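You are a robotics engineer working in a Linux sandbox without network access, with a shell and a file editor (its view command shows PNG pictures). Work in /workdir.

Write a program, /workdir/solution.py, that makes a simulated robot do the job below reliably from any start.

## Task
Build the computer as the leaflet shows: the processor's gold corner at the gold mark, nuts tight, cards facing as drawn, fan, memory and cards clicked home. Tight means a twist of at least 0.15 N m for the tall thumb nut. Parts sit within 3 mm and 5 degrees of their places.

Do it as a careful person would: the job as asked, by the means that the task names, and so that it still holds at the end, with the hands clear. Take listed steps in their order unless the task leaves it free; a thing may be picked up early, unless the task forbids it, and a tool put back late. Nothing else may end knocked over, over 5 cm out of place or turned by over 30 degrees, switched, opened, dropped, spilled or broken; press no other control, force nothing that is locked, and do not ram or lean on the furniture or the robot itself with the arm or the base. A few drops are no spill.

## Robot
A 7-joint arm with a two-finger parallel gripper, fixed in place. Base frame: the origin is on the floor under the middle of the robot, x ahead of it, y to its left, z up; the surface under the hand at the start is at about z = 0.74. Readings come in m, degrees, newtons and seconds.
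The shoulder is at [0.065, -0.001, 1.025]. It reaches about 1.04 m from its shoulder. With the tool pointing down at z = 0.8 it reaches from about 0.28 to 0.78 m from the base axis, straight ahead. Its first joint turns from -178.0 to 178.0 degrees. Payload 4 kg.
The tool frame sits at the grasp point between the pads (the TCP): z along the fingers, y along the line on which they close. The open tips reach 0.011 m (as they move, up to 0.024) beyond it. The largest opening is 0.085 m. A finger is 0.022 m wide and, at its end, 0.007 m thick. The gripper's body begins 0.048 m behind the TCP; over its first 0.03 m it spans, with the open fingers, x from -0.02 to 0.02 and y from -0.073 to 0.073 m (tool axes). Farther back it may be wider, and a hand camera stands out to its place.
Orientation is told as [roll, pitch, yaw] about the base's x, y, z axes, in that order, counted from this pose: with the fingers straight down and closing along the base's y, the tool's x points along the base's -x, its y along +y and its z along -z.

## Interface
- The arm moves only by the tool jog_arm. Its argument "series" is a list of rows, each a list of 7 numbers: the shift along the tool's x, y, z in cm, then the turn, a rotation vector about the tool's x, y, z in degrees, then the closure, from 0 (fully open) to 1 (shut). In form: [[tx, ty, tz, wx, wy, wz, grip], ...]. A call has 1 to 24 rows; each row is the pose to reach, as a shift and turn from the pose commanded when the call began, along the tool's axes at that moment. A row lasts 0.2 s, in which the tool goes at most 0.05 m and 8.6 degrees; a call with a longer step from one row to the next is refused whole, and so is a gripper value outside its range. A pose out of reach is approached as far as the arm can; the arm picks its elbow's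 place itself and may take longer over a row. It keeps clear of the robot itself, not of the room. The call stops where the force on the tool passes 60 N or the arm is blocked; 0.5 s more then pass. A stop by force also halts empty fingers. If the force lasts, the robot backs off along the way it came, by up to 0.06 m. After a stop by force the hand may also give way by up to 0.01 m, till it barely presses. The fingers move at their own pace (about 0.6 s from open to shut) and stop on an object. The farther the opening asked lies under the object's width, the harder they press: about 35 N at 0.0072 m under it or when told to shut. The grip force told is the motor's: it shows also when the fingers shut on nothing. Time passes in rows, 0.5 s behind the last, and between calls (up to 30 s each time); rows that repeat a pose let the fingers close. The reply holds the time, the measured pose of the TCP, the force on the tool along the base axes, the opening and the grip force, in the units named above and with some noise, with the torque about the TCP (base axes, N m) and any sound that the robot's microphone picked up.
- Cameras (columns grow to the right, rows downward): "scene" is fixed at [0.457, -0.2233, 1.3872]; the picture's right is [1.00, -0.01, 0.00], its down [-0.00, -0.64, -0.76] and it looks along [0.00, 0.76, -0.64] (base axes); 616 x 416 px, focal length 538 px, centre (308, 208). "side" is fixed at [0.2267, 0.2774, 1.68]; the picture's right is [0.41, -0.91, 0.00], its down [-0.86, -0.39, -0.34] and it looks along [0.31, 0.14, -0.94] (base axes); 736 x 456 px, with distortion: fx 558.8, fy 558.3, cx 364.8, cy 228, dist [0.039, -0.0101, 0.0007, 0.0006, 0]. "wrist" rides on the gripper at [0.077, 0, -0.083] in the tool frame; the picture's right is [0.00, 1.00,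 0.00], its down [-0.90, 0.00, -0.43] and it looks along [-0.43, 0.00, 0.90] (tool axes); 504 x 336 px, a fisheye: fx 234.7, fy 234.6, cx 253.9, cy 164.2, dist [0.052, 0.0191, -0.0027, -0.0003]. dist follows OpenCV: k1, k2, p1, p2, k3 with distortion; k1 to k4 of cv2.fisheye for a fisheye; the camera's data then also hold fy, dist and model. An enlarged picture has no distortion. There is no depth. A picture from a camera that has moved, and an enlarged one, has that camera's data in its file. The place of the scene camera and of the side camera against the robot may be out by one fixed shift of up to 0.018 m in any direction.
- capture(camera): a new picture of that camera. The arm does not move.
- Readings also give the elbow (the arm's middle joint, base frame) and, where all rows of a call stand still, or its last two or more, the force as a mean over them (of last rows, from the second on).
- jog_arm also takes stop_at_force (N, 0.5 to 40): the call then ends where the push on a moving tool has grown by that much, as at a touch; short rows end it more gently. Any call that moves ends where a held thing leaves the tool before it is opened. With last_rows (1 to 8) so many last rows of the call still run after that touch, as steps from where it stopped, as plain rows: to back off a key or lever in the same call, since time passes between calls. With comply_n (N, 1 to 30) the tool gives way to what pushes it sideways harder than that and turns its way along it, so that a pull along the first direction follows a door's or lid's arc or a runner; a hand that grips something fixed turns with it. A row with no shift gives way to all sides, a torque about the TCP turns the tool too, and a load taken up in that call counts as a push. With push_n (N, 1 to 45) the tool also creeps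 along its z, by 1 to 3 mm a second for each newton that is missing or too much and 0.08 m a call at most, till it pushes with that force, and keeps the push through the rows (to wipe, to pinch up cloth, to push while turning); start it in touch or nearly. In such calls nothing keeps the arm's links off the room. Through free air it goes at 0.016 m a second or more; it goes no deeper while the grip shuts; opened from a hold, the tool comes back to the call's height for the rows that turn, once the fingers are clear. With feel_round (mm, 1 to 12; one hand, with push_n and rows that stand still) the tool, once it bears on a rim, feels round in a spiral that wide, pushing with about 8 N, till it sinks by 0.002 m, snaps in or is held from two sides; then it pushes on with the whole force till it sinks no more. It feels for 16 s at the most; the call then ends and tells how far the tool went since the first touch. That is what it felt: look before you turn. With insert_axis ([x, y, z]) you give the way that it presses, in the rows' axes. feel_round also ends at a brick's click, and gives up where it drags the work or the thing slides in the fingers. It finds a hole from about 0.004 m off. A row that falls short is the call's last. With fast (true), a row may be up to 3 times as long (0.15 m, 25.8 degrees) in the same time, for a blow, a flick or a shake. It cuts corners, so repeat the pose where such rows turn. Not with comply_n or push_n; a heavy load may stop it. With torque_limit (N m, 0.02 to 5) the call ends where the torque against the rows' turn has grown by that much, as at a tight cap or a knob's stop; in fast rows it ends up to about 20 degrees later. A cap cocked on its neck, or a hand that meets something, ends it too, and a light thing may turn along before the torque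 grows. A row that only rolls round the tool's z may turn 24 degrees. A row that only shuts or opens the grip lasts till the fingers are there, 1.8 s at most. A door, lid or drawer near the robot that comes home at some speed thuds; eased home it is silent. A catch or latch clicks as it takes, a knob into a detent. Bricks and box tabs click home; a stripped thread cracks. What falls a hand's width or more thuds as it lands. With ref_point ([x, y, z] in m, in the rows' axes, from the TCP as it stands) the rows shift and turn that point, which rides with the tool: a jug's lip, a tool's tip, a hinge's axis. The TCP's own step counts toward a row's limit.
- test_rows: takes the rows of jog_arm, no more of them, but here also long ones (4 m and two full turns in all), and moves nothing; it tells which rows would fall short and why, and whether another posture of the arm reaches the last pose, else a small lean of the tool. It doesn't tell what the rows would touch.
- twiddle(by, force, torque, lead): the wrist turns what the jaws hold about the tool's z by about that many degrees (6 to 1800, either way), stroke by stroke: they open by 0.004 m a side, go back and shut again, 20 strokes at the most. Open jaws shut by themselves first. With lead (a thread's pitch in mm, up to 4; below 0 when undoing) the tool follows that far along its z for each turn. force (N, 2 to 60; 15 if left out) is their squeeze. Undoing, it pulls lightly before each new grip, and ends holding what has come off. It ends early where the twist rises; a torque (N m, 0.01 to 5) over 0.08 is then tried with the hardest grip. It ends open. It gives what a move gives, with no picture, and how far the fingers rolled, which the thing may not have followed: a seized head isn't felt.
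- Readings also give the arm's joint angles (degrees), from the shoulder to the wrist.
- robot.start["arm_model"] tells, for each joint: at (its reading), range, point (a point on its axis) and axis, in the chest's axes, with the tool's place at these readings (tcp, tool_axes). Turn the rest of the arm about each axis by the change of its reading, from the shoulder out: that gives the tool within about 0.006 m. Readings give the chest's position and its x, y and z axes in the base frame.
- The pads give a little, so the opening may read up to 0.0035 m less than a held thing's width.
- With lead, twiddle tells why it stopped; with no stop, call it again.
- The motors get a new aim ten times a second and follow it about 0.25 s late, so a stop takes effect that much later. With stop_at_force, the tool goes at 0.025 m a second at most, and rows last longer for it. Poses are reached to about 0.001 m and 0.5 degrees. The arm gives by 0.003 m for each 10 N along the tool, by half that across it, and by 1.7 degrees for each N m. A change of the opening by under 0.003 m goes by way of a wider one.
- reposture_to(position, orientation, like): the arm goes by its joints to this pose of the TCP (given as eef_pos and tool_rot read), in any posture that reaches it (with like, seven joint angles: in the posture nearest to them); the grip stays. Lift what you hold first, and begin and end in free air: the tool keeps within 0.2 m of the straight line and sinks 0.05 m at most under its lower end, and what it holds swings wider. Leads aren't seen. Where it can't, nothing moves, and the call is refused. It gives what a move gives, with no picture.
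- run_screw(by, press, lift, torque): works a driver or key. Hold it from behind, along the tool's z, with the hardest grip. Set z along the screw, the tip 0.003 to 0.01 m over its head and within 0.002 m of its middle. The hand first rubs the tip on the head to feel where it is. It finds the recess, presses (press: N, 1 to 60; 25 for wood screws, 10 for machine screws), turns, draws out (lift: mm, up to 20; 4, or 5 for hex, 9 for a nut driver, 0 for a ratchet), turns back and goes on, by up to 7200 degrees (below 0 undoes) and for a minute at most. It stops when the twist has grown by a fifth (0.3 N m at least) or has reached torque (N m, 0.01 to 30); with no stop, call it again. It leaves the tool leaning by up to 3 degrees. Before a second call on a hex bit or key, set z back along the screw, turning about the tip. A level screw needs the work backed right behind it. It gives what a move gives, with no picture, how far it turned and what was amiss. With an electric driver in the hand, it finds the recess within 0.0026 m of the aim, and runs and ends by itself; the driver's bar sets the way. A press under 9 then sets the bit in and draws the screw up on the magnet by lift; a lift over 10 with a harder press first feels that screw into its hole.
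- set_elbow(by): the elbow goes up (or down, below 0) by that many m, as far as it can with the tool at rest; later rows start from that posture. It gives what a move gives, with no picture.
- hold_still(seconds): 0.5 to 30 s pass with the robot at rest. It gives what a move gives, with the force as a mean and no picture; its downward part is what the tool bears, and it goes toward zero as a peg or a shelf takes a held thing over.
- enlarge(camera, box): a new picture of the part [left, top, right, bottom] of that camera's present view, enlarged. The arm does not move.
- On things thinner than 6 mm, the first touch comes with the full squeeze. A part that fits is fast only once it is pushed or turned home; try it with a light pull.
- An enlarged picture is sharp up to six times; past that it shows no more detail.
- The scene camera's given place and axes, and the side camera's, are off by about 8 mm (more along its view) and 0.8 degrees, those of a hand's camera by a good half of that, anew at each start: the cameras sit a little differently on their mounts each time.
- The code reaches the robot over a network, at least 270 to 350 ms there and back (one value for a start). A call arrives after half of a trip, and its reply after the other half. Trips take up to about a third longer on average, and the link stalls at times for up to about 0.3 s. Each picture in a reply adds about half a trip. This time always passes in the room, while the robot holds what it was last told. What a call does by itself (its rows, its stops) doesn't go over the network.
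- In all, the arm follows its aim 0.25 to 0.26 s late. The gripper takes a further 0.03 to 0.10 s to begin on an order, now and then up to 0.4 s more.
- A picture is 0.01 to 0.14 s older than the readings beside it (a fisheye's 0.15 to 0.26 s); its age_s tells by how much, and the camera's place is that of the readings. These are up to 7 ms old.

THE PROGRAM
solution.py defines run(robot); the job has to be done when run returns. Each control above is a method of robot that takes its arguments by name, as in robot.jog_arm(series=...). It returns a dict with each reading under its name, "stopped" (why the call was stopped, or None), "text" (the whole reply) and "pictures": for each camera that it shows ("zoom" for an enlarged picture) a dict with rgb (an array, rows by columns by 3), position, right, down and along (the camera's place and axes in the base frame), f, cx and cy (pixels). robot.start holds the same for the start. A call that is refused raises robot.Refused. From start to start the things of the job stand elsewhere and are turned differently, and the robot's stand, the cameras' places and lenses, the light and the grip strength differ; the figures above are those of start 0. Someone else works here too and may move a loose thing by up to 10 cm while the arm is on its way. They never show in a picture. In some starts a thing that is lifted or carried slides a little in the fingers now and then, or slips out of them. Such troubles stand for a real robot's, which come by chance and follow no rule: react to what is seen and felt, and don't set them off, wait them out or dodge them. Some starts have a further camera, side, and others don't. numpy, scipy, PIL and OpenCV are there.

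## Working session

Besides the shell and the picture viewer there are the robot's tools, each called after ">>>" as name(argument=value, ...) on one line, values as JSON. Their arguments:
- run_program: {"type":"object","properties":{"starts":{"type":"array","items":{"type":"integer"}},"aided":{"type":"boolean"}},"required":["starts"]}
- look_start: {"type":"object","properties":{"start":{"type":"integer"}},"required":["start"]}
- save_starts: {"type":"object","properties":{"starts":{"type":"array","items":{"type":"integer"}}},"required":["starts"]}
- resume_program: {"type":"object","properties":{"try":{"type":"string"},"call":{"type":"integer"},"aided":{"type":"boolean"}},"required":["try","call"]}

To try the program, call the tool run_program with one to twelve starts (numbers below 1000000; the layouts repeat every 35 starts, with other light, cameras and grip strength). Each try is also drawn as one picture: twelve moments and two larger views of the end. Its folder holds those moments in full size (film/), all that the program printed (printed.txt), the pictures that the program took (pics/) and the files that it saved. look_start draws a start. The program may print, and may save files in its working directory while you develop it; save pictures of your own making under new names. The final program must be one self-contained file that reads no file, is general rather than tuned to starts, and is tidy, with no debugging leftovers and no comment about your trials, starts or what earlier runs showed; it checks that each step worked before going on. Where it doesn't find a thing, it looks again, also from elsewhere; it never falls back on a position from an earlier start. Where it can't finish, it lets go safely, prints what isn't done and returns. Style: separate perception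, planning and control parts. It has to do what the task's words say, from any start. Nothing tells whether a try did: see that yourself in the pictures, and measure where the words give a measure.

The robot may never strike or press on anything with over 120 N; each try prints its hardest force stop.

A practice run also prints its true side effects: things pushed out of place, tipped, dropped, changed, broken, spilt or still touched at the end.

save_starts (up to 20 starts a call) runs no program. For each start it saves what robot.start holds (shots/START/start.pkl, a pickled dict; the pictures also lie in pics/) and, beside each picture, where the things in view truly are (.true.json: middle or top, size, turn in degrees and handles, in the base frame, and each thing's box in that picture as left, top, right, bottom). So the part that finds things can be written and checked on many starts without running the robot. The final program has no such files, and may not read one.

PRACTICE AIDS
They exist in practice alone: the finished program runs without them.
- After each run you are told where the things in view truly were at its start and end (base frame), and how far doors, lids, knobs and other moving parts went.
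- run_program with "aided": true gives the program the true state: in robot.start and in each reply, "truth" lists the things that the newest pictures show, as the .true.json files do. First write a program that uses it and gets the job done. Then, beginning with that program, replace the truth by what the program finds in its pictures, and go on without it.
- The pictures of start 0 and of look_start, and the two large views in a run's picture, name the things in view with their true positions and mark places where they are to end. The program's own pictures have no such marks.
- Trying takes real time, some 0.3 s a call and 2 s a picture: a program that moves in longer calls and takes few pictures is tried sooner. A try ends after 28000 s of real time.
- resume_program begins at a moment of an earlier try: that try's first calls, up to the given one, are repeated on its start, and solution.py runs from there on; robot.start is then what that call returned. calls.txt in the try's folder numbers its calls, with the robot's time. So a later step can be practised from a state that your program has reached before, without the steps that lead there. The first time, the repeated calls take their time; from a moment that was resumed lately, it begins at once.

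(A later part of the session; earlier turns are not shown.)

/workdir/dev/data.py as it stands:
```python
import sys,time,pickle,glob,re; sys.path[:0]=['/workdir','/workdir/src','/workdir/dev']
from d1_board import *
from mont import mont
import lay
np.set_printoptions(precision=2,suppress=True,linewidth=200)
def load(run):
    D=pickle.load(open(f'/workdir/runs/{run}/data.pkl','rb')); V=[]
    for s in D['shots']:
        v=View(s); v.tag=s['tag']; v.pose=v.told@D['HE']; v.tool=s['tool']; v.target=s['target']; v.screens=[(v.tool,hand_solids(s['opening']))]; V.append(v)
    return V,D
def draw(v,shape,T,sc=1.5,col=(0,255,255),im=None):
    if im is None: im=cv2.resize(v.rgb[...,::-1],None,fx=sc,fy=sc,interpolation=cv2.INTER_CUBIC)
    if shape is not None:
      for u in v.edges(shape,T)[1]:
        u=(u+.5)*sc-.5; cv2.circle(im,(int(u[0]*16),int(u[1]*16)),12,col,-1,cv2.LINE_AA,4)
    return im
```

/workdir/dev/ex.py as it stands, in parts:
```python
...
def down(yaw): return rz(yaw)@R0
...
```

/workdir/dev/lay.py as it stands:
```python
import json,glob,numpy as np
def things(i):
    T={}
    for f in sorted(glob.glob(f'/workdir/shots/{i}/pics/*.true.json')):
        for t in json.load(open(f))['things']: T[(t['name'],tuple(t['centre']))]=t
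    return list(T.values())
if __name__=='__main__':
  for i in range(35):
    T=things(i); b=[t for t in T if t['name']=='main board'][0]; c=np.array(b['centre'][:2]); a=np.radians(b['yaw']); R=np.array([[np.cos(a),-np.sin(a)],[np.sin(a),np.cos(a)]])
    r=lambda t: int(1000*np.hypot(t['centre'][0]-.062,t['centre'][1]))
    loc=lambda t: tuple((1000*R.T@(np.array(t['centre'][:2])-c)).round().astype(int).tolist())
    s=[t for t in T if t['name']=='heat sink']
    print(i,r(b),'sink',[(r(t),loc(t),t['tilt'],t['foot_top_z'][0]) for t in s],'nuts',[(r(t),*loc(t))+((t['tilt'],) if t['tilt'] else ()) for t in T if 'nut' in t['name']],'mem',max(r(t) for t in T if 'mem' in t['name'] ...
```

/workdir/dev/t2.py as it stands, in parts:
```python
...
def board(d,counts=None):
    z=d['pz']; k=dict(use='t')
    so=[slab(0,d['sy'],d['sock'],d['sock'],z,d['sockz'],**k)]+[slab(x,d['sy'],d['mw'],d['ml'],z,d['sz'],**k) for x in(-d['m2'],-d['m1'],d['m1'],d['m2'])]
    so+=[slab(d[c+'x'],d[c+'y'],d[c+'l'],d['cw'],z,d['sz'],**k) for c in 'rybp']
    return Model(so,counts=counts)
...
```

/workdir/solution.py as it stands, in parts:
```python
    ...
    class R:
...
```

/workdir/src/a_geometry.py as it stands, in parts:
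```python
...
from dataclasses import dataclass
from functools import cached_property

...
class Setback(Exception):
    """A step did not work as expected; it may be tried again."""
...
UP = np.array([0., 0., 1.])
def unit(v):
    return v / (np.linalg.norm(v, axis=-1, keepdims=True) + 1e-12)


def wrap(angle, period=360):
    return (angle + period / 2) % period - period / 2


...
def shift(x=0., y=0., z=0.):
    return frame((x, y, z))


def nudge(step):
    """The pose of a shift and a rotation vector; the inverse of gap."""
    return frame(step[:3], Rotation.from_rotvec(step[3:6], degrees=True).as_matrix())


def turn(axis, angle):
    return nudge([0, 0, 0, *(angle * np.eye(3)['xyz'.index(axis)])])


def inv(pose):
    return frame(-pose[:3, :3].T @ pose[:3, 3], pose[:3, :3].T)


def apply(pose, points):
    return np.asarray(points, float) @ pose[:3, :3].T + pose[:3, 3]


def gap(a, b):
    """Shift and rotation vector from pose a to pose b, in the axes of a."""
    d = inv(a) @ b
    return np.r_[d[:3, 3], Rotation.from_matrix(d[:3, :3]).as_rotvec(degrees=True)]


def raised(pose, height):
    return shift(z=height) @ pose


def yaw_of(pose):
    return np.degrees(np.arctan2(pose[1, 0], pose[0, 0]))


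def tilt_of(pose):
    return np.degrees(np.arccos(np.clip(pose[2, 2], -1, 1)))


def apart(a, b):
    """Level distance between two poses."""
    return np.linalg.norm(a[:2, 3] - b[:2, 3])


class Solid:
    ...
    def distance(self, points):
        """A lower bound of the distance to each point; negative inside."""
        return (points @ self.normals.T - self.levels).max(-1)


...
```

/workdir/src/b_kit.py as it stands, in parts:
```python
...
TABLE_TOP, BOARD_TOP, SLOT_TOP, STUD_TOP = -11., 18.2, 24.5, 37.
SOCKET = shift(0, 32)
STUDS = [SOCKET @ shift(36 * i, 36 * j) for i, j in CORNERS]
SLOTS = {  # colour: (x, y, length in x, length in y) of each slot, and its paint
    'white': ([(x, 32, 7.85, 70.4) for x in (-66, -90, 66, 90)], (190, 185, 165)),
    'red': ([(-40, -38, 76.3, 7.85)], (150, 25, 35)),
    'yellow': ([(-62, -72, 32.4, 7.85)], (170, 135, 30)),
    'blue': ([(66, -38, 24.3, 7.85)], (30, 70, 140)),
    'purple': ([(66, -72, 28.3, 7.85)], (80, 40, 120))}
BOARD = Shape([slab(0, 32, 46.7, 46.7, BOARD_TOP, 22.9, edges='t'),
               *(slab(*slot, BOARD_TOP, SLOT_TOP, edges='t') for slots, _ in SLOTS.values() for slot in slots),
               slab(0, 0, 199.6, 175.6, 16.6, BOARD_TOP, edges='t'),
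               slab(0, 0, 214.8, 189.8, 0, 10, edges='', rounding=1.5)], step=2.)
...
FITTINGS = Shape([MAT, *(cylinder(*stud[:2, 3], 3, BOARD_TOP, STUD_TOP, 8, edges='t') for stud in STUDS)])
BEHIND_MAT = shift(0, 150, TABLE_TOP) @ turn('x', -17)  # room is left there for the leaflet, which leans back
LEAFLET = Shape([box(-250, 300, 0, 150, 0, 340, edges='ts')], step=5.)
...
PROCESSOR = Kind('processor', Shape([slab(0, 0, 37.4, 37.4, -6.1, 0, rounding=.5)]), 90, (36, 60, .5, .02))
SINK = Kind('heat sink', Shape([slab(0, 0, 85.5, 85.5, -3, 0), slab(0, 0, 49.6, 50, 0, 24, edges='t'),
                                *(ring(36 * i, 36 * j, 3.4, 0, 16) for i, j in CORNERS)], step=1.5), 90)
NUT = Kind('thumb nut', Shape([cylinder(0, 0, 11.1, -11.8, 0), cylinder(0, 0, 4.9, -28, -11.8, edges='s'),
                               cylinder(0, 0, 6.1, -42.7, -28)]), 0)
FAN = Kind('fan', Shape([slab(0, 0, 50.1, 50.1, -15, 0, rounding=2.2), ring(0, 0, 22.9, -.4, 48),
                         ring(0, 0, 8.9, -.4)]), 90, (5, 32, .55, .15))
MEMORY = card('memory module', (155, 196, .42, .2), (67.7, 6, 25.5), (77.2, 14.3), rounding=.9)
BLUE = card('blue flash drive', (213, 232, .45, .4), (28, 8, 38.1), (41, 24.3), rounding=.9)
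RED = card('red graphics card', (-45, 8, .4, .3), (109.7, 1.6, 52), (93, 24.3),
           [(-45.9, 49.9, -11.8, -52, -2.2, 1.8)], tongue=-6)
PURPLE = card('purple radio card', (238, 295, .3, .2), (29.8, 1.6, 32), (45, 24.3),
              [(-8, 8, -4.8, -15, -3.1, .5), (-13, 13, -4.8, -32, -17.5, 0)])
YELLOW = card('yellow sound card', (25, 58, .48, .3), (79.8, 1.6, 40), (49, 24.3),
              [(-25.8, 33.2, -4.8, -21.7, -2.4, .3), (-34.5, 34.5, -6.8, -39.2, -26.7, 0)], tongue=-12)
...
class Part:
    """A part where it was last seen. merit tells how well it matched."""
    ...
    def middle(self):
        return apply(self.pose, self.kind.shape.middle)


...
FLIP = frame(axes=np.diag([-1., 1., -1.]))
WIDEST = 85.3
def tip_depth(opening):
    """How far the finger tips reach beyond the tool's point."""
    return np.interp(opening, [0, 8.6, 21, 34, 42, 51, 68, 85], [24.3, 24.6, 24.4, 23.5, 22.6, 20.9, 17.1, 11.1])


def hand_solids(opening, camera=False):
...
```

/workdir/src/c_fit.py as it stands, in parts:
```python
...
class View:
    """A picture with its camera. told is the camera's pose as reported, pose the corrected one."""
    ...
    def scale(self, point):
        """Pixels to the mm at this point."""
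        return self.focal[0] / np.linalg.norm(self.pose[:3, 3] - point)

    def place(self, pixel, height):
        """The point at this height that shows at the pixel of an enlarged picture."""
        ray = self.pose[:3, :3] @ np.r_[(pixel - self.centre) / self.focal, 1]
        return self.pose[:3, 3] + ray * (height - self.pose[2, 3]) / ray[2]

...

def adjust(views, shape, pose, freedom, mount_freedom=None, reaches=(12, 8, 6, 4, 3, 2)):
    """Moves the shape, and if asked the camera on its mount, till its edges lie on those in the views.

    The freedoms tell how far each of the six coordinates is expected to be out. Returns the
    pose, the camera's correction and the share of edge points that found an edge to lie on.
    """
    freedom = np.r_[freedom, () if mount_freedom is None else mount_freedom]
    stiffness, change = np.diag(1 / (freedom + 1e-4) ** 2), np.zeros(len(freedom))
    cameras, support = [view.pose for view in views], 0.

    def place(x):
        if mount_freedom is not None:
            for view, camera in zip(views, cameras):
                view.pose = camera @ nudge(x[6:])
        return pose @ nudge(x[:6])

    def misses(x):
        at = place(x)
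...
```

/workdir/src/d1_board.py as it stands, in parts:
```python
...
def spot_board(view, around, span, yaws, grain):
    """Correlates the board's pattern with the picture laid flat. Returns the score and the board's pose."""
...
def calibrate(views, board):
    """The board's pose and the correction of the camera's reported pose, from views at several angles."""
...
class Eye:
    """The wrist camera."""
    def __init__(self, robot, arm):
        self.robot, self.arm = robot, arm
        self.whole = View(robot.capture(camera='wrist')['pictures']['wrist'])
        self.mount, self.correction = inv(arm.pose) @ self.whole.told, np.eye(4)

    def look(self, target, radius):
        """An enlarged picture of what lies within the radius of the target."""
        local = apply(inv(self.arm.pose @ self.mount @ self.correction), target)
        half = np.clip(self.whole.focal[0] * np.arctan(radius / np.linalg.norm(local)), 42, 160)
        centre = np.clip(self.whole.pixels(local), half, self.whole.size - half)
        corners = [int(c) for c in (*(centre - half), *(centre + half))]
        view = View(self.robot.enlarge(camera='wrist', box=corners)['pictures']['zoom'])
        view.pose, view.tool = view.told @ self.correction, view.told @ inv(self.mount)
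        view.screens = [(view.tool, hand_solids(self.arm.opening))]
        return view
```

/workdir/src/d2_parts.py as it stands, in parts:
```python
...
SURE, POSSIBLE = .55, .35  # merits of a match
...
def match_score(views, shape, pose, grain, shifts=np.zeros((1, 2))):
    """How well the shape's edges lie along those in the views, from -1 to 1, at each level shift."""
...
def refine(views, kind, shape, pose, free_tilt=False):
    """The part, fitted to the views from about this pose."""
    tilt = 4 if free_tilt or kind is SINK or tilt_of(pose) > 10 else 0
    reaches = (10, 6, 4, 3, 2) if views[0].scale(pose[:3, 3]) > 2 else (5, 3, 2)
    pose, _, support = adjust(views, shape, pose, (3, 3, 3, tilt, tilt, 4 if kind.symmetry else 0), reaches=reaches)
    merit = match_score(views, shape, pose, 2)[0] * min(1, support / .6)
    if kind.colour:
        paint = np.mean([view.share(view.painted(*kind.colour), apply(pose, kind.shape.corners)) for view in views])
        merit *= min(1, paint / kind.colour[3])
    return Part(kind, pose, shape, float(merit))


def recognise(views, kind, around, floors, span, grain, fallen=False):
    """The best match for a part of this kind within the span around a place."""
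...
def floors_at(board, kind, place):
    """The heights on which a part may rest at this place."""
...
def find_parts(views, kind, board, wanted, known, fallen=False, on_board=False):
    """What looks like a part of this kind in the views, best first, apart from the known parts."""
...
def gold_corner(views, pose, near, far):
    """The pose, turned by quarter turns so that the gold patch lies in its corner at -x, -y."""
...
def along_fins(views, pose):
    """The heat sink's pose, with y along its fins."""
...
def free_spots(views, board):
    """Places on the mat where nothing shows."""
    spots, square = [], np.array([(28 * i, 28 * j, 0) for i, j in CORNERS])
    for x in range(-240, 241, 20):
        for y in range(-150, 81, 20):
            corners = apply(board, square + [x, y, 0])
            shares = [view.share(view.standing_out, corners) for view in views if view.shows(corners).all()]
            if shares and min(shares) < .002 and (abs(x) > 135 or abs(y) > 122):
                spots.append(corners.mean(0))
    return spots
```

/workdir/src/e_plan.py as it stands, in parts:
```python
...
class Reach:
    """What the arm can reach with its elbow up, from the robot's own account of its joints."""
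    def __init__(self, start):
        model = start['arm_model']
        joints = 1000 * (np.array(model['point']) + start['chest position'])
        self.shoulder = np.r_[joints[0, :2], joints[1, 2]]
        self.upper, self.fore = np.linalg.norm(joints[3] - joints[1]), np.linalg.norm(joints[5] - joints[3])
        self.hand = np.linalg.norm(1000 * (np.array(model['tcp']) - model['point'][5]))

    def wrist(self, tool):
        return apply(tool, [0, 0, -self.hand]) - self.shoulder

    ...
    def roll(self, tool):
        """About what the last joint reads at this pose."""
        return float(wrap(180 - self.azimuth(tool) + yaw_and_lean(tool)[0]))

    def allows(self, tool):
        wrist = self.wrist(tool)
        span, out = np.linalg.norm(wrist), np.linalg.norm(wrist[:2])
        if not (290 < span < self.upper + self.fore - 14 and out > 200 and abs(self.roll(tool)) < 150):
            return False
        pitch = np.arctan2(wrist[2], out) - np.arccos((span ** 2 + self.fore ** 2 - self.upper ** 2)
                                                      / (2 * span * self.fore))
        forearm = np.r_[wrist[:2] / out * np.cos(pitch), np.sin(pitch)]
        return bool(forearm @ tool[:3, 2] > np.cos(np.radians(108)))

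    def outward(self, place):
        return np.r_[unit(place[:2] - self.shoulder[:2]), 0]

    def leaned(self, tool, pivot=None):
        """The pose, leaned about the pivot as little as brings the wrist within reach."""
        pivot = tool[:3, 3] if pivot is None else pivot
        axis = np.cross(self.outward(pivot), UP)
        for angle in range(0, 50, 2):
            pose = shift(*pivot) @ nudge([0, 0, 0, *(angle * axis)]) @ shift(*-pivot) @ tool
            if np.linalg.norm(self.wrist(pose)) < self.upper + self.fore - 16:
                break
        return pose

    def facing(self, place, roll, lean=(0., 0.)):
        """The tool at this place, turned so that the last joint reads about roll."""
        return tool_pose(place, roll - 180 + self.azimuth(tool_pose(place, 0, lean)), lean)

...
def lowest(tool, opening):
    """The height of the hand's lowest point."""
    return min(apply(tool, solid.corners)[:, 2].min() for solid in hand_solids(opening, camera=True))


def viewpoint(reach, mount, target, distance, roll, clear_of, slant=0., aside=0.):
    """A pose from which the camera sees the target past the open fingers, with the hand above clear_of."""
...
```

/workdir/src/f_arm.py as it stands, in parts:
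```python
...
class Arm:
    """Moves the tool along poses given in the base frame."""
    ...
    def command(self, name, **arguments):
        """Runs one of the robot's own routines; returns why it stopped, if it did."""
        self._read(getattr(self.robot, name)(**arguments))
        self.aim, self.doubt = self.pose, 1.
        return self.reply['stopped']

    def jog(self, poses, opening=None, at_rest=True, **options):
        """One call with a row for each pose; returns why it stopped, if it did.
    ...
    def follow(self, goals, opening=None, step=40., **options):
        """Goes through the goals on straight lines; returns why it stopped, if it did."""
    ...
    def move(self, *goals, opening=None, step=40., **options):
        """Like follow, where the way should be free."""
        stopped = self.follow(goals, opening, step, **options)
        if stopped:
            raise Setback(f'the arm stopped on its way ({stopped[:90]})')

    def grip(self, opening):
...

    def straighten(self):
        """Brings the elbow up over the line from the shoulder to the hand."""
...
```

```bash
cd /workdir; python - <<'E'
p='src/d2_parts.py'; s=open(p).read()
s=s.replace('''    reaches = (10, 6, 4, 3, 2) if views[0].scale(pose[:3, 3]) > 2 else (5, 3, 2)
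''','''    reaches, grain = ((10, 6, 4, 3, 2), 2) if views[0].scale(pose[:3, 3]) > 1.8 else ((5, 3, 2), 3)
''').replace("match_score(views, shape, pose, 2)[0]","match_score(views, shape, pose, grain)[0]")
s=s.replace("(28 * i, 28 * j, 0)","(24 * i, 24 * j, 0)").replace("min(shares) < .002","min(shares) < .004")
open(p,'w').write(s)
p='src/e_plan.py'; s=open(p).read()
s=s.replace('''    def facing(self''','''    def drawn_in(self, tool):
        """The pose, shifted towards the robot as little as brings the wrist within reach."""
        while np.linalg.norm(self.wrist(tool)) > self.span - 4 and np.linalg.norm(self.wrist(tool)[:2]) > 200:
            tool = shift(*(-2 * self.outward(tool[:3, 3]))) @ tool
        return tool

    def facing(self''')
s=s.replace("        self.hand = np","        self.span = self.upper + self.fore - 14\n        self.hand = np").replace("span < self.upper + self.fore - 14 and","span < self.span and").replace("< self.upper + self.fore - 16:","< self.span - 2:").replace("for angle in range(0, 50, 2):","for angle in range(50):")
open(p,'w').write(s)
E
cat > src/e2_grips.py <<'E'
from e_plan import *
#>>

# Where the fingers take a part: the point between the pads, the turns of the closing line about z,
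# the width there, how much wider the fingers come, and how far their tips go beyond the point.
PINCHES = {
    PROCESSOR: ((0, 0, -2), range(0, 360, 90), 37.5, 14, 2.3),
    SINK: ((0, 0, 15), range(0, 360, 90), 54.9, 17, 10),
    NUT: ((0, 0, -5.9), range(0, 360, 30), 22.2, 13, 4.4),
    FAN: ((0, 0, -4.5), range(0, 360, 90), 50.1, 13, 4.5),
    MEMORY: ((0, 0, -6.5), (0, 180), 6, 7, 6.5),
    BLUE: ((0, 0, -8), (0, 180), 8.1, 8, 8),
    RED: ((-6, -5.35, -9), (0, 180), 12.5, 8, 8),
    PURPLE: ((0, -2, -7), (0, 180), 5.7, 7, 5.5),
    YELLOW: ((-12, -2, -7), (0, 180), 5.7, 7, 5.5)}
# Ways to take less of the part: sideways and back along the fingers, with what that costs.
YIELDS = ((0, 0, 0), (0, 2, 4), (4, 0, 6), (-4, 0, 6), (4, 2, 10), (-4, 2, 10), (0, 4, 14), (5, 4, 18), (-5, 4, 18))


@dataclass
class Transfer:
    """How a part is taken, and where it goes."""
    part: Part
    held: np.ndarray  # the part's pose in the tool's frame
    width: float
    opening: float
    goal: np.ndarray


class Bench:
    """Where the board and the parts are, and what the hand can do among them."""

    def __init__(self, reach, board):
        self.reach, self.board, self.parts = reach, board, []

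    def obstacles(self, place, but):
        """Solids and edge points of what stands near the place."""
        things = [(self.board, BOARD), (self.board, FITTINGS), (self.board @ BEHIND_MAT, LEAFLET),
                  *((part.pose, part.shape) for part in self.parts
                    if part is not but and np.linalg.norm(part.middle - place) < 200)]
        return [(inv(pose), shape.solids) for pose, shape in things], np.concatenate(
            [apply(pose, shape.points[::3]) for pose, shape in things])

    def room(self, tool, opening, obstacles):
        """The least distance between the hand and the obstacles or the table."""
        bodies, points = obstacles
        hand, points = hand_solids(opening, camera=True), apply(inv(tool), points)
        corners = apply(tool, np.concatenate([solid.corners for solid in hand]))
        return min(corners[:, 2].min() - self.board[2, 3] - TABLE_TOP,
                   *(solid.distance(points).min() for solid in hand),
                   *(solid.distance(apply(back, corners)).min() for back, solids in bodies for solid in solids))

    def can_work_at(self, tool, slack=0.):
        """Whether the arm gets to the pose and can rise from it; slack is a lean that would do no harm."""
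        return all(self.reach.allows(shift(*(-5.4 * slack * self.reach.outward(tool[:3, 3]))) @ raised(tool, height))
                   for height in (0, 35))

    def transfer(self, part, goals, in_line=False):
        """The easiest way to bring the part to one of the goals, given with their costs, or None.

        in_line asks for a grip with the fingers along the part's axis.
        """
        centre, turns, width, spare, bite = PINCHES[part.kind]
        leans = (0,) if in_line else range(-180, 180, 5) if part.kind is NUT else range(-35, 36, 5)
        stances = [shift(*centre) @ turn('z', angle) @ turn('y', lean) @ FLIP @ shift(z=bite - tip_depth(width))
                   for angle in turns for lean in leans]

        def strain(pose):
            return np.degrees(np.arccos(np.clip(-pose[2, 2], -1, 1))) + 40 * abs(pose[2, 1])

        stances = [s for s in stances if strain(part.pose @ s) < 62 and self.can_work_at(part.pose @ s)]
        options = sorted((cost + strain(part.pose @ s) + strain(goal @ s), i, k)
                         for i, s in enumerate(stances) for k, (goal, cost) in enumerate(goals) if strain(goal @ s) < 75)
        itself = [(inv(part.pose), part.shape.solids)], apply(part.pose, part.shape.points[::3])
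        here, theres = self.obstacles(part.middle, part), {}

        @cache
        def room_here(i, aside, back):
            tool = part.pose @ stances[i] @ shift(aside, 0, -back)
            if self.room(tool, width + spare, itself) < .5:
                return -1
            return min(self.room(tool, opening, here) for opening in (width, width + spare))

        best, checks = (np.inf, None), 0
        for cost, i, k in options:
            goal = goals[k][0]
            if cost >= best[0] or checks > 1500:
                break
            if not self.can_work_at(goal @ stances[i], slack=2):
                continue
            cost += .03 * (abs(self.reach.roll(part.pose @ stances[i])) + abs(self.reach.roll(goal @ stances[i])))
            for aside, back, extra in YIELDS:
                if cost + extra >= best[0] or room_here(i, aside, back) < .8:
                    continue
                stance, checks = stances[i] @ shift(aside, 0, -back), checks + 1
                if k not in theres:
                    theres[k] = self.obstacles(goal[:3, 3], part)
                room = min(room_here(i, aside, back), self.room(raised(goal @ stance, 2), width + 5, theres[k]))
                if room >= .8 and cost + extra + 2 * max(0, 8 - room) < best[0]:
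                    best = cost + extra + 2 * max(0, 8 - room), Transfer(part, inv(stance), width, width + spare, goal)
        return best[1]

    def to_seat(self, part, seat):
        """The transfer of a part into its seat, or None."""
        turns = {NUT: range(0, 360, 30), FAN: range(0, 360, 90), SINK: (0, 180)}.get(part.kind, (0,))
        return self.transfer(part, [(seat @ turn('z', angle), 0) for angle in turns], in_line=part.kind is NUT)

    def to_spot(self, part, spots):
        """The transfer of a part to one of the free spots, from where it is easier to take, or None.

        It is stood upright if the hand can turn it that far. If not, it is laid with its foot away from the robot.
        """
        def handiness(spot):
            crowd = min([np.linalg.norm((other.middle - spot)[:2]) - other.kind.shape.radius
                         for other in self.parts if other is not part] + [60])
            return abs(np.linalg.norm((spot - self.reach.shoulder)[:2]) - 520) / 10 + 60 - crowd

        def resting(spot, axes):
            pose = axes @ shift(*-part.kind.shape.middle)
            return shift(*spot) @ raised(pose, -apply(pose, part.kind.shape.corners)[:, 2].min())

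        goals = []
        for spot in sorted(spots, key=handiness)[:3]:
            goals += [(resting(spot, turn('z', yaw)), 0) for yaw in range(0, 360, 30)]
            away = np.degrees(np.arctan2(*self.reach.outward(spot)[1::-1])) - 90
            goals += [(resting(spot, turn('z', away + yaw) @ turn('x', tilt)), 60 + abs(yaw) / 2 + tilt - 90)
                      for yaw in (-40, 0, 40) for tilt in (90, 100, 110) if tilt_of(part.pose) > 45 and part.kind is NUT]
        return self.transfer(part, goals)
E
sed -i 's/from functools import cached_property/from functools import cache, cached_property/' src/a_geometry.py
cat > dev/t14.py <<'E'
from data import *
from e2_grips import *
K={'processor':PROCESSOR,'heat sink':SINK,'tall thumb nut':NUT,'orange fan':FAN,'memory module':MEMORY,'blue flash drive':BLUE,'red graphics card':RED,'purple radio card':PURPLE,'yellow sound card':YELLOW}
def slot(c,k,i=0): 
    x,y,a,b=SLOTS[c][0][i]; return shift(x,y,SLOT_TOP+k.height)@turn('z',90*(b>a))@shift(-k.tongue)
SEATS={PROCESSOR:[SOCKET@shift(z=26.5)],SINK:[SOCKET@shift(z=29.5)],NUT:[s@shift(z=72.2) for s in STUDS],FAN:[SOCKET@shift(z=68.5)],MEMORY:[slot('white',MEMORY,i) for i in (0,2,1,3)],BLUE:[slot('blue',BLUE)],RED:[slot('red',RED)],PURPLE:[slot('purple',PURPLE)],YELLOW:[slot('yellow',YELLOW)]}
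for n in map(int,sys.argv[1:]):
    st=pickle.load(open(f'/workdir/shots/{n}/start.pkl','rb')); R=Reach(st); TT=lay.things(n); b=[t for t in TT if t['name']=='main board'][0]
    B=shift(*(1000*np.array(b['centre'][:2])),751)@turn('z',b['yaw']); W=Bench(R,B); rng=np.random.default_rng(n)
    for t in TT:
        if t['name'] in K:
            k=K[t['name']]; T=shift(*(1000*np.array(t['centre'])))@turn('z',t['yaw']+90*(k is MEMORY))@turn('x',t['tilt'] if k is NUT else 0)@shift(*-k.shape.middle)
            if k.in_holder: T[2,3]=751+6.5+k.height
            W.parts.append(Part(k,T,k.in_holder or k.shape))
    out=[]; t0=time.time(); spots=[apply(B,[x,y,0]) for x,y in((-200,-135),(-160,-100),(-140,-150))]
    def say(tr,tag):
        a=tr.part.pose@inv(tr.held); g=tr.goal@inv(tr.held); out.append(f"{tag}{tr.part.kind.name[:3]} {180-tilt_of(a):.0f}>{180-tilt_of(g):.0f}" if max(180-tilt_of(a),180-tilt_of(g))>1 else '.')
    for k,seats in SEATS.items():
        for s in seats:
            p=min((p for p in W.parts if p.kind is k and not p.seated),key=lambda p:np.linalg.norm(p.middle-R.shoulder))
            for _ in range(4):
                tr=W.to_seat(p,B@s)
                if tr: say(tr,''); break
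                tr=W.to_spot(p,spots)
                if not tr: out.append('FAIL '+k.name); break
                say(tr,'re-'); p.pose=tr.goal
                if tilt_of(p.pose)>45: p.pose=shift(*p.middle[:2],751+9)@turn('z',yaw_of(p.pose))@turn('x',81)@shift(*-k.shape.middle)
            else: out.append('LOOP')
            p.pose,p.shape,p.seated=B@s,k.shape,True
    print(n,f'{time.time()-t0:.0f}s',' '.join(out),flush=True)
E
cd dev; export OMP_NUM_THREADS=1 OPENBLAS_NUM_THREADS=1; (python t14.py 0 1 3 5 7 11 23 > /tmp/a0 2>&1 & python t14.py 24 25 26 27 29 33 18 > /tmp/a1 2>&1; wait); cat /tmp/a0 /tmp/a1
```

```text
0 2s . hea 15>15 . . . re-thu 10>10 . . . mem 5>5 mem 5>5 mem 10>10 . . . .
1 1s . . . . . . . . . . . . . . .
3 2s . . . re-thu 0>10 re-thu 4>5 re-thu 4>5 re-thu 4>5 LOOP . . . . . . . . . . .
5 2s . . . . re-thu 5>5 . re-thu 10>10 . . . . . . . . . .
7 2s . . . . re-thu 10>10 . re-thu 10>10 . . . . . mem 5>5 . . . .
11 2s . . . . re-thu 25>45 re-thu 4>5 re-thu 4>5 re-thu 4>5 LOOP . . . . . . . . . .
23 1s . . . . . . . . mem 5>5 mem 5>5 mem 10>10 . . . .
24 2s . . . FAIL thumb nut . . . . . . mem 5>5 . . . .
25 1s . . . . . . . . . . . . . . .
26 2s . . . . . re-thu 4>5 re-thu 4>5 re-thu 4>5 re-thu 4>5 LOOP . . . . . . . . .
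27 2s . . . re-thu 5>5 . re-thu 5>5 . re-thu 10>10 . . . mem 5>5 mem 5>5 mem 5>5 . . . .
29 2s . . . re-thu 25>45 re-thu 4>5 re-thu 4>5 re-thu 4>5 LOOP . . . . . . . . . . .
33 2s . . . . re-thu 10>10 . re-thu 10>10 . . . . mem 5>5 mem 5>5 . . . .
18 1s . . . . . . . . . . . . . . .
```

```bash
cd /workdir; sed -i 's/), 60 + abs(yaw) \/ 2 + tilt - 90)/), 150 + abs(yaw) \/ 2 + tilt - 90)/' src/e2_grips.py; sed -i 's/^        return best\[1\]/        if not best[1] and not in_line: print("dbg",len(stances),len(options),checks,[round(room_here(i,5,4),1) for i in range(len(stances))][::6])\n        return best[1]/' src/e2_grips.py; cd dev; export OMP_NUM_THREADS=1 OPENBLAS_NUM_THREADS=1; (python t14.py 3 11 24 > /tmp/a0 2>&1 & python t14.py 26 29 > /tmp/a1 2>&1; wait); cat /tmp/a0 /tmp/a1 | cut -c1-600; python -c "
import lay
for n in (11,24,29,3,26): print([t for t in lay.things(n) if 'nut' in t['name'] and t['tilt']])"
```

```text
3 5s . . . re-thu 20>60 . . . . . . . . . . . .
11 3s . . . . re-thu 25>45 re-thu 21>60 . . . . . . . . . . .
dbg 216 234 55 [np.float64(5.1), np.float64(2.2), np.float64(-14.9), -1, np.float64(3.8), np.float64(2.7), np.float64(0.4), np.float64(1.0), np.float64(3.6), np.float64(1.0), np.float64(1.0), np.float64(3.6), np.float64(1.0), np.float64(1.0), np.float64(3.6), np.float64(1.0), -1, np.float64(4.6), np.float64(1.8), -1, -1, np.float64(5.1), np.float64(2.2), np.float64(0.2), -1, np.float64(3.8), np.float64(2.7), -1, np.float64(1.0), np.float64(3.6), -1, -1, np.float64(4.6), np.float64(1.8), -1, -1]
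24 3s . . . FAIL thumb nut . . . . . . mem 5>5 . . . .
26 4s . . . . . re-thu 21>60 . . . . . . . . . .
29 3s . . . re-thu 25>45 re-thu 16>65 . . . . . . . . . . . .
[{'name': 'tall thumb nut', 'centre': [0.268, 0.523, 0.761], 'size': [0.022, 0.022, 0.043], 'yaw': 16.0, 'tilt': 180, 'foot_top_z': [0.74, 0.783], 'box': [392, 61, 414, 76]}]
[{'name': 'tall thumb nut', 'centre': [0.237, 0.542, 0.761], 'size': [0.022, 0.022, 0.043], 'yaw': 147.0, 'tilt': 180, 'foot_top_z': [0.74, 0.783], 'box': [303, 163, 318, 183]}]
[{'name': 'tall thumb nut', 'centre': [0.185, 0.513, 0.761], 'size': [0.022, 0.022, 0.043], 'yaw': 127.0, 'tilt': 180, 'foot_top_z': [0.74, 0.783], 'box': [429, -42, 466, -8]}]
[{'name': 'tall thumb nut', 'centre': [0.097, 0.608, 0.749], 'size': [0.022, 0.022, 0.043], 'yaw': 35.0, 'tilt': 80, 'foot_top_z': [0.733, 0.766], 'box': [335, 144, 357, 172]}]
[{'name': 'tall thumb nut', 'centre': [0.212, 0.65, 0.749], 'size': [0.022, 0.022, 0.043], 'yaw': 2.0, 'tilt': 81, 'foot_top_z': [0.731, 0.768]}]
```

```bash
cd /workdir; python - <<'E'
p='src/c_fit.py'; s=open(p).read()
s=s.replace("def adjust(views, shape, pose, freedom, mount_freedom=None, reaches=(12, 8, 6, 4, 3, 2)):","def adjust(views, shape, pose, freedom, mount_freedom=None, reaches=(12, 8, 6, 4, 3, 2), about=None):")
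s=s.replace('''    The freedoms tell how far each of the six coordinates is expected to be out. Returns the
    pose, the camera's correction and the share of edge points that found an edge to lie on.
''','''    The freedoms tell how far each of the six coordinates is expected to be out, in the shape's frame or the
    frame about. Returns the pose, the camera's correction and the share of edge points that lie on an edge.
''')
s=s.replace("    cameras, support = [view.pose for view in views], 0.\n","    cameras, support, about = [view.pose for view in views], 0., pose if about is None else about\n")
s=s.replace("        return pose @ nudge(x[:6])\n","        return about @ nudge(x[:6]) @ inv(about) @ pose\n")
open(p,'w').write(s)
p='src/d1_board.py'; s=open(p).read()
s=s.replace('''    def look(self, target, radius):
        """An enlarged picture of what lies within the radius of the target."""''','''    def look(self, target, radius, others=()):
        """An enlarged picture of what lies within the radius of the target; the hand and other parts may screen it."""''')
s=s.replace("view.screens = [(view.tool, hand_solids(self.arm.opening))]","view.screens = [(view.tool, hand_solids(self.arm.opening)),\n                        *((part.pose, [s for s in part.shape.solids if s.hides]) for part in others)]")
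open(p,'w').write(s)
E
cat > src/g_job.py <<'E'
from d2_parts import *
from e2_grips import *
from f_arm import *
#>>

CLEAR = 95.  # nothing on the mat stands this high
TWIST, PITCH = .25, .8
# For each kind: the height over its seat from which it is eased in, the height below which
# it has caught its socket, studs or slot, and the push that clicks it home.
SEATING = {PROCESSOR: (8, 1.7, 0), SINK: (15, 4, 0), NUT: (13, 6.6, 0), FAN: (10, 2, 28), MEMORY: (11, 2, 33),
           **{kind: (11, 2, 28) for kind in (BLUE, RED, PURPLE, YELLOW)}}


class Scout:
    """Takes the hand's camera round the bench and keeps the bench up to date."""

    def __init__(self, robot, arm):
        self.robot, self.arm, self.eye = robot, arm, Eye(robot, arm)
        self.bench = Bench(arm.reach, None)

    @property
    def level(self):
        return self.bench.board[2, 3]

    def view(self, target, radius, distance, roll, slant=0., aside=0., but=None):
        tool = viewpoint(self.arm.reach, self.eye.mount, target, distance, roll, self.level + CLEAR - 10, slant, aside)
        self.arm.move(tool, opening=WIDEST)
        return self.look(target, radius, but)

    def look(self, target, radius, but=None):
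        return self.eye.look(target, radius, [part for part in self.bench.parts if part.seated and part is not but])

    def wide_views(self, places):
        return [self.view(apply(self.bench.board, [x, y, 10]), 165, 340, 0, -8) for x, y in places]

    def close_views(self, part):
        rolls = (-45, 45) if self.arm.joints[6] < 0 else (45, -45)
        return [self.view(part.middle, part.shape.radius + 18, 180, roll, but=part) for roll in rolls]

    def find_board(self):
        """Spots the board from afar, then measures it and the camera's mounting from close by."""
        bench, table = self.bench, (0, 0, 750)
        pictures = [self.robot.capture(camera='scene')['pictures']['scene']]
        _, bench.board = spot_board(View(pictures[0]), table, 750, range(-180, 180, 4), 4)
        self.arm.straighten()
        views = [self.view(apply(bench.board, [0, 0, SLOT_TOP]), 170, 300, 130)]
        _, bench.board = spot_board(views[0], bench.board[:3, 3], 70, yaw_of(bench.board) + np.arange(-8, 9, 2), 3)
        views += [self.view(apply(bench.board, [0, 0, SLOT_TOP]), 125, *stand) for stand in (
            (230, 100, 10, 100), (190, 60, -25, 0), (230, 0, 10, -100),
            (150, -40, 0, 0), (230, -85, -20, 100), (190, -125, 15, -60))]
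        bench.board, self.eye.correction = calibrate(views, bench.board)
        return inv(bench.board) @ gold_corner(views, bench.board @ raised(SOCKET, BOARD_TOP), 25, 31)

    def track_board(self, view):
        """Follows the small shifts that pushing gives the board."""
        bench = self.bench
        board, _, support = adjust([view], BOARD, bench.board, (1, 1, 0, 0, 0, .05), reaches=(8, 5, 3, 2))
        note('board', gap(bench.board, board)[[0, 1, 5]], support)  #dev
        if support > .6:
            for part in bench.parts:
                if part.seated:
                    part.pose = board @ inv(bench.board) @ part.pose
            bench.board = board

    def survey(self, wanted):
        """Looks over the whole mat and around it for the parts that are still loose."""
        bench = self.bench
        views = self.wide_views([(-270, 70), (-270, -120), (0, -150), (220, -120), (220, 60), (0, 0)])
        bench.parts = [part for part in bench.parts if part.seated]
        for kind in (MEMORY, RED, BLUE, YELLOW, PURPLE, FAN, PROCESSOR, SINK, NUT):
            if wanted.count(kind):
                bench.parts += [part for part in self.sight(views, kind, wanted.count(kind)) if part.merit > SURE]
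        note('survey', [(p.kind.name[:3], *apply(inv(bench.board), p.middle).round().astype(int).tolist(), round(p.merit, 2)) for p in bench.parts if not p.seated])  #dev

    def sight(self, views, kind, count):
        """Parts of this kind in the views that the bench doesn't know of, standing or fallen, best first."""
        bench = self.bench
        found = find_parts(views, kind, bench.board, count, bench.parts)
        sure = [part for part in found if part.merit > SURE]
        if len(sure) < count:
            found += find_parts(views, kind, bench.board, count - len(sure), bench.parts + sure, fallen=True)
        return sorted(found, key=lambda part: -part.merit)

    def measure(self, part):
        """Measures a loose part from close by. Returns whether it is there."""
        kind, board, views = part.kind, self.bench.board, self.close_views(part)
        floors = floors_at(board, kind, part.middle)
        seen = recognise(views, kind, part.middle, floors, 16, 2)
        if seen.merit < .7:
            seen = max(seen, recognise(views, kind, part.middle, floors, 16, 2, fallen=True), key=lambda p: p.merit)
        note('measure', kind.name, seen.merit, seen.middle - part.middle, tilt_of(seen.pose))  #dev
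        if seen.merit < (.62 if tilt_of(seen.pose) < 45 else .45):
            return False
        part.pose, part.shape, part.merit = seen.pose, seen.shape, seen.merit
        if tilt_of(part.pose) < 45:
            if kind is PROCESSOR:
                part.pose = gold_corner(views, part.pose, 11, 17)
            elif kind is SINK:
                part.pose = along_fins(views, part.pose)
            elif kind.symmetry == 180 and abs(wrap(yaw_of(inv(board) @ part.pose) - 90 * (kind is MEMORY))) > 90:
                part.pose = part.pose @ turn('z', 180)
        return True

    def find(self, kind):
        """The nearest loose part of this kind, freshly measured. Looks again where it has gone."""
        bench = self.bench
        loose = [part for part in bench.parts if part.kind is kind and not part.seated]
        places = []
        if loose:
            part = min(loose, key=lambda part: np.linalg.norm(part.middle - self.arm.reach.shoulder))
            if self.measure(part):
                return part
            bench.parts.remove(part)
            places = [[apply(inv(bench.board), part.middle)[:2]]]
        places += [[(-270, 70), (-270, -120), (0, -150), (220, -120), (220, 60), (0, 0)],
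                   [(-380, 100), (-380, -90), (-150, -20), (100, -60), (330, -90), (330, 90)]]
        for round_ in places:
            for part in self.sight(self.wide_views(round_), kind, 1)[:3]:
                if self.measure(part):
                    bench.parts.append(part)
                    return part
        raise Setback(f'the {kind.name} is nowhere to be seen')

    def offset(self, part):
        """How far a part that should be in its seat is from it, or None if it doesn't show there."""
        seen = refine(self.close_views(part), part.kind, part.shape, part.pose, free_tilt=True)
        note('inspect', part.kind.name, gap(part.pose, seen.pose), seen.merit)  #dev
        return gap(part.pose, seen.pose) if seen.merit > .4 else None


class Hand:
    """Takes, carries and fits parts."""

    def __init__(self, arm, scout):
        self.arm, self.scout, self.bench = arm, scout, scout.bench
        self.load = None  # the transfer under way
        self.first_fit = None

    def aloft(self, tool):
        """The pose over this one at which the hand and its load clear everything."""
        bottom = lowest(tool, self.arm.opening)
        if self.load:
            bottom = min(bottom, apply(tool @ self.load.held, self.load.part.kind.shape.corners)[:, 2].min() - 6)
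        return self.arm.reach.drawn_in(raised(tool, max(0., self.scout.level + CLEAR - bottom)))

    def rise(self):
        top = self.aloft(self.arm.aim)
        if top[2, 3] > self.arm.aim[2, 3] + 1:
            self.arm.move(raised(self.arm.aim, min(20, top[2, 3] - self.arm.aim[2, 3])), step=4)
            self.arm.move(top, step=25)

    def travel(self, tool, opening=None):
        """Comes down to the pose from above."""
        self.rise()
        self.arm.move(self.aloft(tool), opening=opening, step=30 if self.load else 40)
        self.arm.move(self.arm.reach.leaned(tool), step=5, stop_at_force=8)

    def slip(self, view):
        """Where the load shows in the fingers, against where it should be, about the pads."""
        load = self.load
        pads, pose = view.tool @ shift(z=tip_depth(load.width) - 6), view.tool @ load.held
        seen, _, support = adjust([view], load.part.kind.shape, pose, (1, .1, 1, .05, 1, .05), about=pads)
        note('slip', gap(pads, seen @ inv(pose) @ pads), support)  #dev
        return inv(view.tool) @ seen

    def take(self, transfer):
        arm, part = self.arm, transfer.part
        tool = part.pose @ inv(transfer.held)
        way_up = unit(UP - tool[2, 1] * tool[:3, 1])
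        top = apply(part.pose, part.shape.corners)[:, 2].max()
        self.travel(shift(*(way_up * (top + 10 - lowest(tool, transfer.width)))) @ tool, transfer.opening)
        view = self.scout.look(part.middle, part.shape.radius + 12)
        seen, _, support = adjust([view], part.shape, part.pose, (1, 1, 0, 0, 0, 1), about=shift(*part.middle))
        note('hover', gap(part.pose, seen), support, match_score([view], part.shape, seen, 2))  #dev
        if support < .4 or apart(seen, part.pose) > 2.5:
            raise Setback(f'the {part.kind.name} has moved')
        arm.follow([tool], step=2, stop_at_force=5)
        off = gap(tool, arm.pose)
        if abs(off[:3]).max() > 2.5:
            raise Setback(f'the fingers met something over the {part.kind.name}')
        arm.grip(0)
        note('grip', off, gap(tool, arm.pose), arm.opening, arm.squeeze, arm.force)  #dev
        if abs(arm.opening - transfer.width) > 3:
            arm.grip(transfer.opening)
            raise Setback(f'the fingers did not close on the {part.kind.name}')
        transfer.held = inv(nudge(gap(tool, arm.pose) * [1, 0, 1, 0, 1, 0])) @ transfer.held
        self.load = transfer
        self.first_fit = self.slip(self.scout.look(part.middle, part.shape.radius + 12))
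        self.bench.parts.remove(part)
        self.rise()

    def let_go(self, pose, seated):
        """Opens the fingers on the load, which is then at this pose."""
        load, self.load = self.load, None
        self.arm.grip(load.opening)
        load.part.pose, load.part.shape, load.part.seated = pose, load.part.kind.shape, seated
        self.bench.parts.append(load.part)
        self.rise()

    def put_down(self):
        """Sets the load down at its goal by touch."""
        tool = self.load.goal @ inv(self.load.held)
        self.travel(raised(tool, 12))
        if not self.arm.follow([raised(tool, -4)], step=.6, stop_at_force=3):
            note('no touch')  #dev
        note('put', gap(self.load.goal, self.arm.pose @ self.load.held), self.arm.force)  #dev
        self.let_go(self.arm.pose @ self.load.held, False)

    def push(self, force, rows, **options):
        """Presses straight down."""
        self.arm.jog([self.arm.aim] * rows, push_n=force, insert_axis=(-self.arm.aim[2, :3]).tolist(), **options)

    def insert(self):
        """Eases the load into its seat and, if it clicks home, pushes it there. Returns the seat."""
        arm, load, kind = self.arm, self.load, self.load.part.kind
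        hover, caught, force = SEATING[kind]
        seat = inv(self.bench.board) @ load.goal

        def tool_at(height):
            pose = raised(self.bench.board @ seat, height)
            return arm.reach.leaned(pose @ inv(load.held), apply(pose, [0, 0, -kind.height]))

        def height():
            return (arm.pose @ load.held)[2, 3] - (self.bench.board @ seat)[2, 3]

        self.travel(tool_at(hover))
        for attempt in range(3):
            load.part.pose = arm.pose @ load.held
            view = self.scout.look(load.part.middle, kind.shape.radius + 12)
            fit = self.slip(view)
            if kind is SINK:
                load.held = fit
            self.scout.track_board(self.scout.eye.look(apply(load.goal, [0, 0, -kind.height]), 90, [
                load.part, *(part for part in self.bench.parts if part.seated)]))
            arm.move(tool_at(hover - 1.5), step=.5)
            arm.follow([tool_at(-2)], step=.5, stop_at_force=4)
            note('touch', gap(self.bench.board @ seat, arm.pose @ load.held), arm.force, arm.reply['stopped'])  #dev
            if force:
                self.push(force, 18, comply_n=2)
                note('push', gap(self.bench.board @ seat, arm.pose @ load.held), arm.force, arm.reply.get('heard'), arm.reply['stopped'])  #dev
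            if height() > caught:
                self.push(force or 8, 4, feel_round=3)
                note('feel', gap(self.bench.board @ seat, arm.pose @ load.held), arm.force, arm.reply['text'])  #dev
            if height() < caught:
                return self.bench.board @ seat
            arm.move(tool_at(hover), step=2)
        raise Setback(f'the {kind.name} does not go into its place')

    def tighten(self, seat):
        """Runs the nut that the fingers hold down its stud until it is tight."""
        arm = self.arm
        for _ in range(6):
            stopped = arm.command('twiddle', by=1080, force=15, torque=TWIST, lead=PITCH)
            note('twiddle', gap(seat, arm.pose)[:3], tilt_of(arm.pose), arm.reply['fingers rolled'], stopped)  #dev
            if stopped:
                return
            arm.move(arm.reach.leaned(arm.reach.facing(np.r_[seat[:2, 3], arm.pose[2, 3]], arm.joints[6])), step=2)
        raise Setback('the nut does not come tight')


# ----------------------------------------------------------------- the job

def card_seats(kind, colour):
    return [(kind, shift(x, y, SLOT_TOP + kind.height) @ turn('z', 90 * (width > length)) @ shift(-kind.tongue))
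            for x, y, length, width in SLOTS[colour][0]]


def leaflet_steps(mark):
    """The parts in the leaflet's order, each with its seat on the board."""
    memory = sorted(card_seats(MEMORY, 'white'), key=lambda step: abs(step[1][0, 3]))
    return [(PROCESSOR, raised(mark, 26.5 - BOARD_TOP)), (SINK, raised(SOCKET, 29.5)),
            *((NUT, raised(STUDS[k], 72.2)) for k in (0, 2, 1, 3)), (FAN, raised(SOCKET, 68.5)), *memory,
            *card_seats(BLUE, 'blue'), *card_seats(RED, 'red'),
            *card_seats(PURPLE, 'purple'), *card_seats(YELLOW, 'yellow')]


def install(scout, hand, kind, seat):
    bench = scout.bench
    part = scout.find(kind)
    for _ in range(4):
        transfer = bench.to_seat(part, bench.board @ seat)
        if transfer:
            break
        spots = free_spots(scout.wide_views([(-170, -90)]), bench.board)
        transfer = bench.to_spot(part, spots)
        note('regrasp', len(spots), transfer and (180 - tilt_of(part.pose @ inv(transfer.held)), 180 - tilt_of(transfer.goal @ inv(transfer.held)), apply(inv(bench.board), transfer.goal[:3, 3])))  #dev
        if not transfer:
            raise Setback(f'there is no way to take the {kind.name}')
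        hand.take(transfer)
        hand.put_down()
        part = scout.find(kind)
    else:
        raise Setback(f'the {kind.name} does not come to stand handily')
    hand.take(transfer)
    pose = hand.insert()
    if kind is NUT:
        hand.tighten(pose)
    hand.let_go(pose, True)
    scout.offset(part)


def run(robot):
    robot = watch(robot)  #dev
    arm = Arm(robot)
    scout = Scout(robot, arm)
    hand = Hand(arm, scout)
    WATCH.update(scout=scout, hand=hand, arm=arm)  #dev
    steps = leaflet_steps(scout.find_board())
    scout.survey([kind for kind, _ in steps])
    for kind, seat in steps:
        for attempt in range(3):
            try:
                note('==', kind.name)  #dev
                install(scout, hand, kind, seat)
                break
            except Setback as setback:
                print(f'{kind.name}: {setback}')
                note('SETBACK', setback)  #dev
                if hand.load:
                    hand.let_go(arm.pose @ hand.load.held, False)
                hand.rise()
    WATCH['save']()  #dev
E
cat > dev/hooks.py <<'E'

# ---- development hooks
import pickle as _pk, time as _tm, os as _os
WATCH = {}
_LOG = open('log.txt', 'w', buffering=1)
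np.set_printoptions(precision=1, suppress=True, linewidth=250)
def _fmt(x):
    if isinstance(x, (float, np.floating)): return f'{x:.2f}'
    if isinstance(x, str): return x.replace('\n', '; ')[:330]
    return str(x)
def note(*a):
    print(f"[{WATCH.get('n', 0)} {WATCH.get('t', 0):.0f}s]", *map(_fmt, a), file=_LOG)
def watch(robot):
    _os.makedirs('shots', exist_ok=True)
    class W:
        start = robot.start
        def __getattr__(s, k):
            def call(**kw):
                r = getattr(robot, k)(**kw); WATCH['n'] = WATCH.get('n', 0) + 1; WATCH['t'] = r.get('time_s', WATCH.get('t', 0))
                if r.get('heard'): note('  heard', r['heard'])
                if r.get('stopped') and 'as much as was asked' not in r['stopped']: note('  stopped', k, r['stopped'])
                if k == 'enlarge' and 'scout' in WATCH:
                    h, sc = WATCH['hand'], WATCH['scout']; L = h.load
                    _pk.dump(dict(pic=r['pictures']['zoom'], HE=sc.eye.correction, mount=sc.eye.mount, opening=WATCH['arm'].opening, board=sc.bench.board, truth=r.get('truth'),
                                  load=L and (L.part.kind.name, L.held, L.width), parts=[(p.kind.name, p.pose, p.seated, p.shape is not p.kind.shape) for p in sc.bench.parts]), open(f"shots/{WATCH['n']}.pkl", 'wb'))
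                    if L and r.get('truth'):
                        T = WATCH['arm'].pose; m = apply(T @ L.held, L.part.kind.shape.middle)
                        t = min(r['truth'], key=lambda t: np.linalg.norm(1000 * np.array(t['centre']) - m))
                        note('  truth', t['name'][:6], T[:3, :3].T @ (1000 * np.array(t['centre']) - m), 'tilt', t['tilt'])
                return r
            return call
    WATCH['save'] = lambda: print('time', WATCH['t'], 'calls', WATCH['n'], 'cpu', round(_tm.process_time()))
    return W()
E
cat > build.py <<'E'
import glob,sys
dev='dev' in sys.argv; out=''
for f in sorted(glob.glob('/workdir/src/*.py')):
    s=open(f).read(); out+=('\n' if out else '')+s.split('#>>\n')[-1]
if dev: out+=open('/workdir/dev/hooks.py').read()
else: out=''.join(l for l in out.splitlines(True) if not l.rstrip().endswith('#dev'))
open('/workdir/solution.py','w').write(out); compile(out,'solution.py','exec'); print(len(out.splitlines()),'lines')
E
python build.py dev; python -m pyflakes solution.py 2>&1 | head
```

```text
1306 lines
python3.13: No module named pyflakes
```

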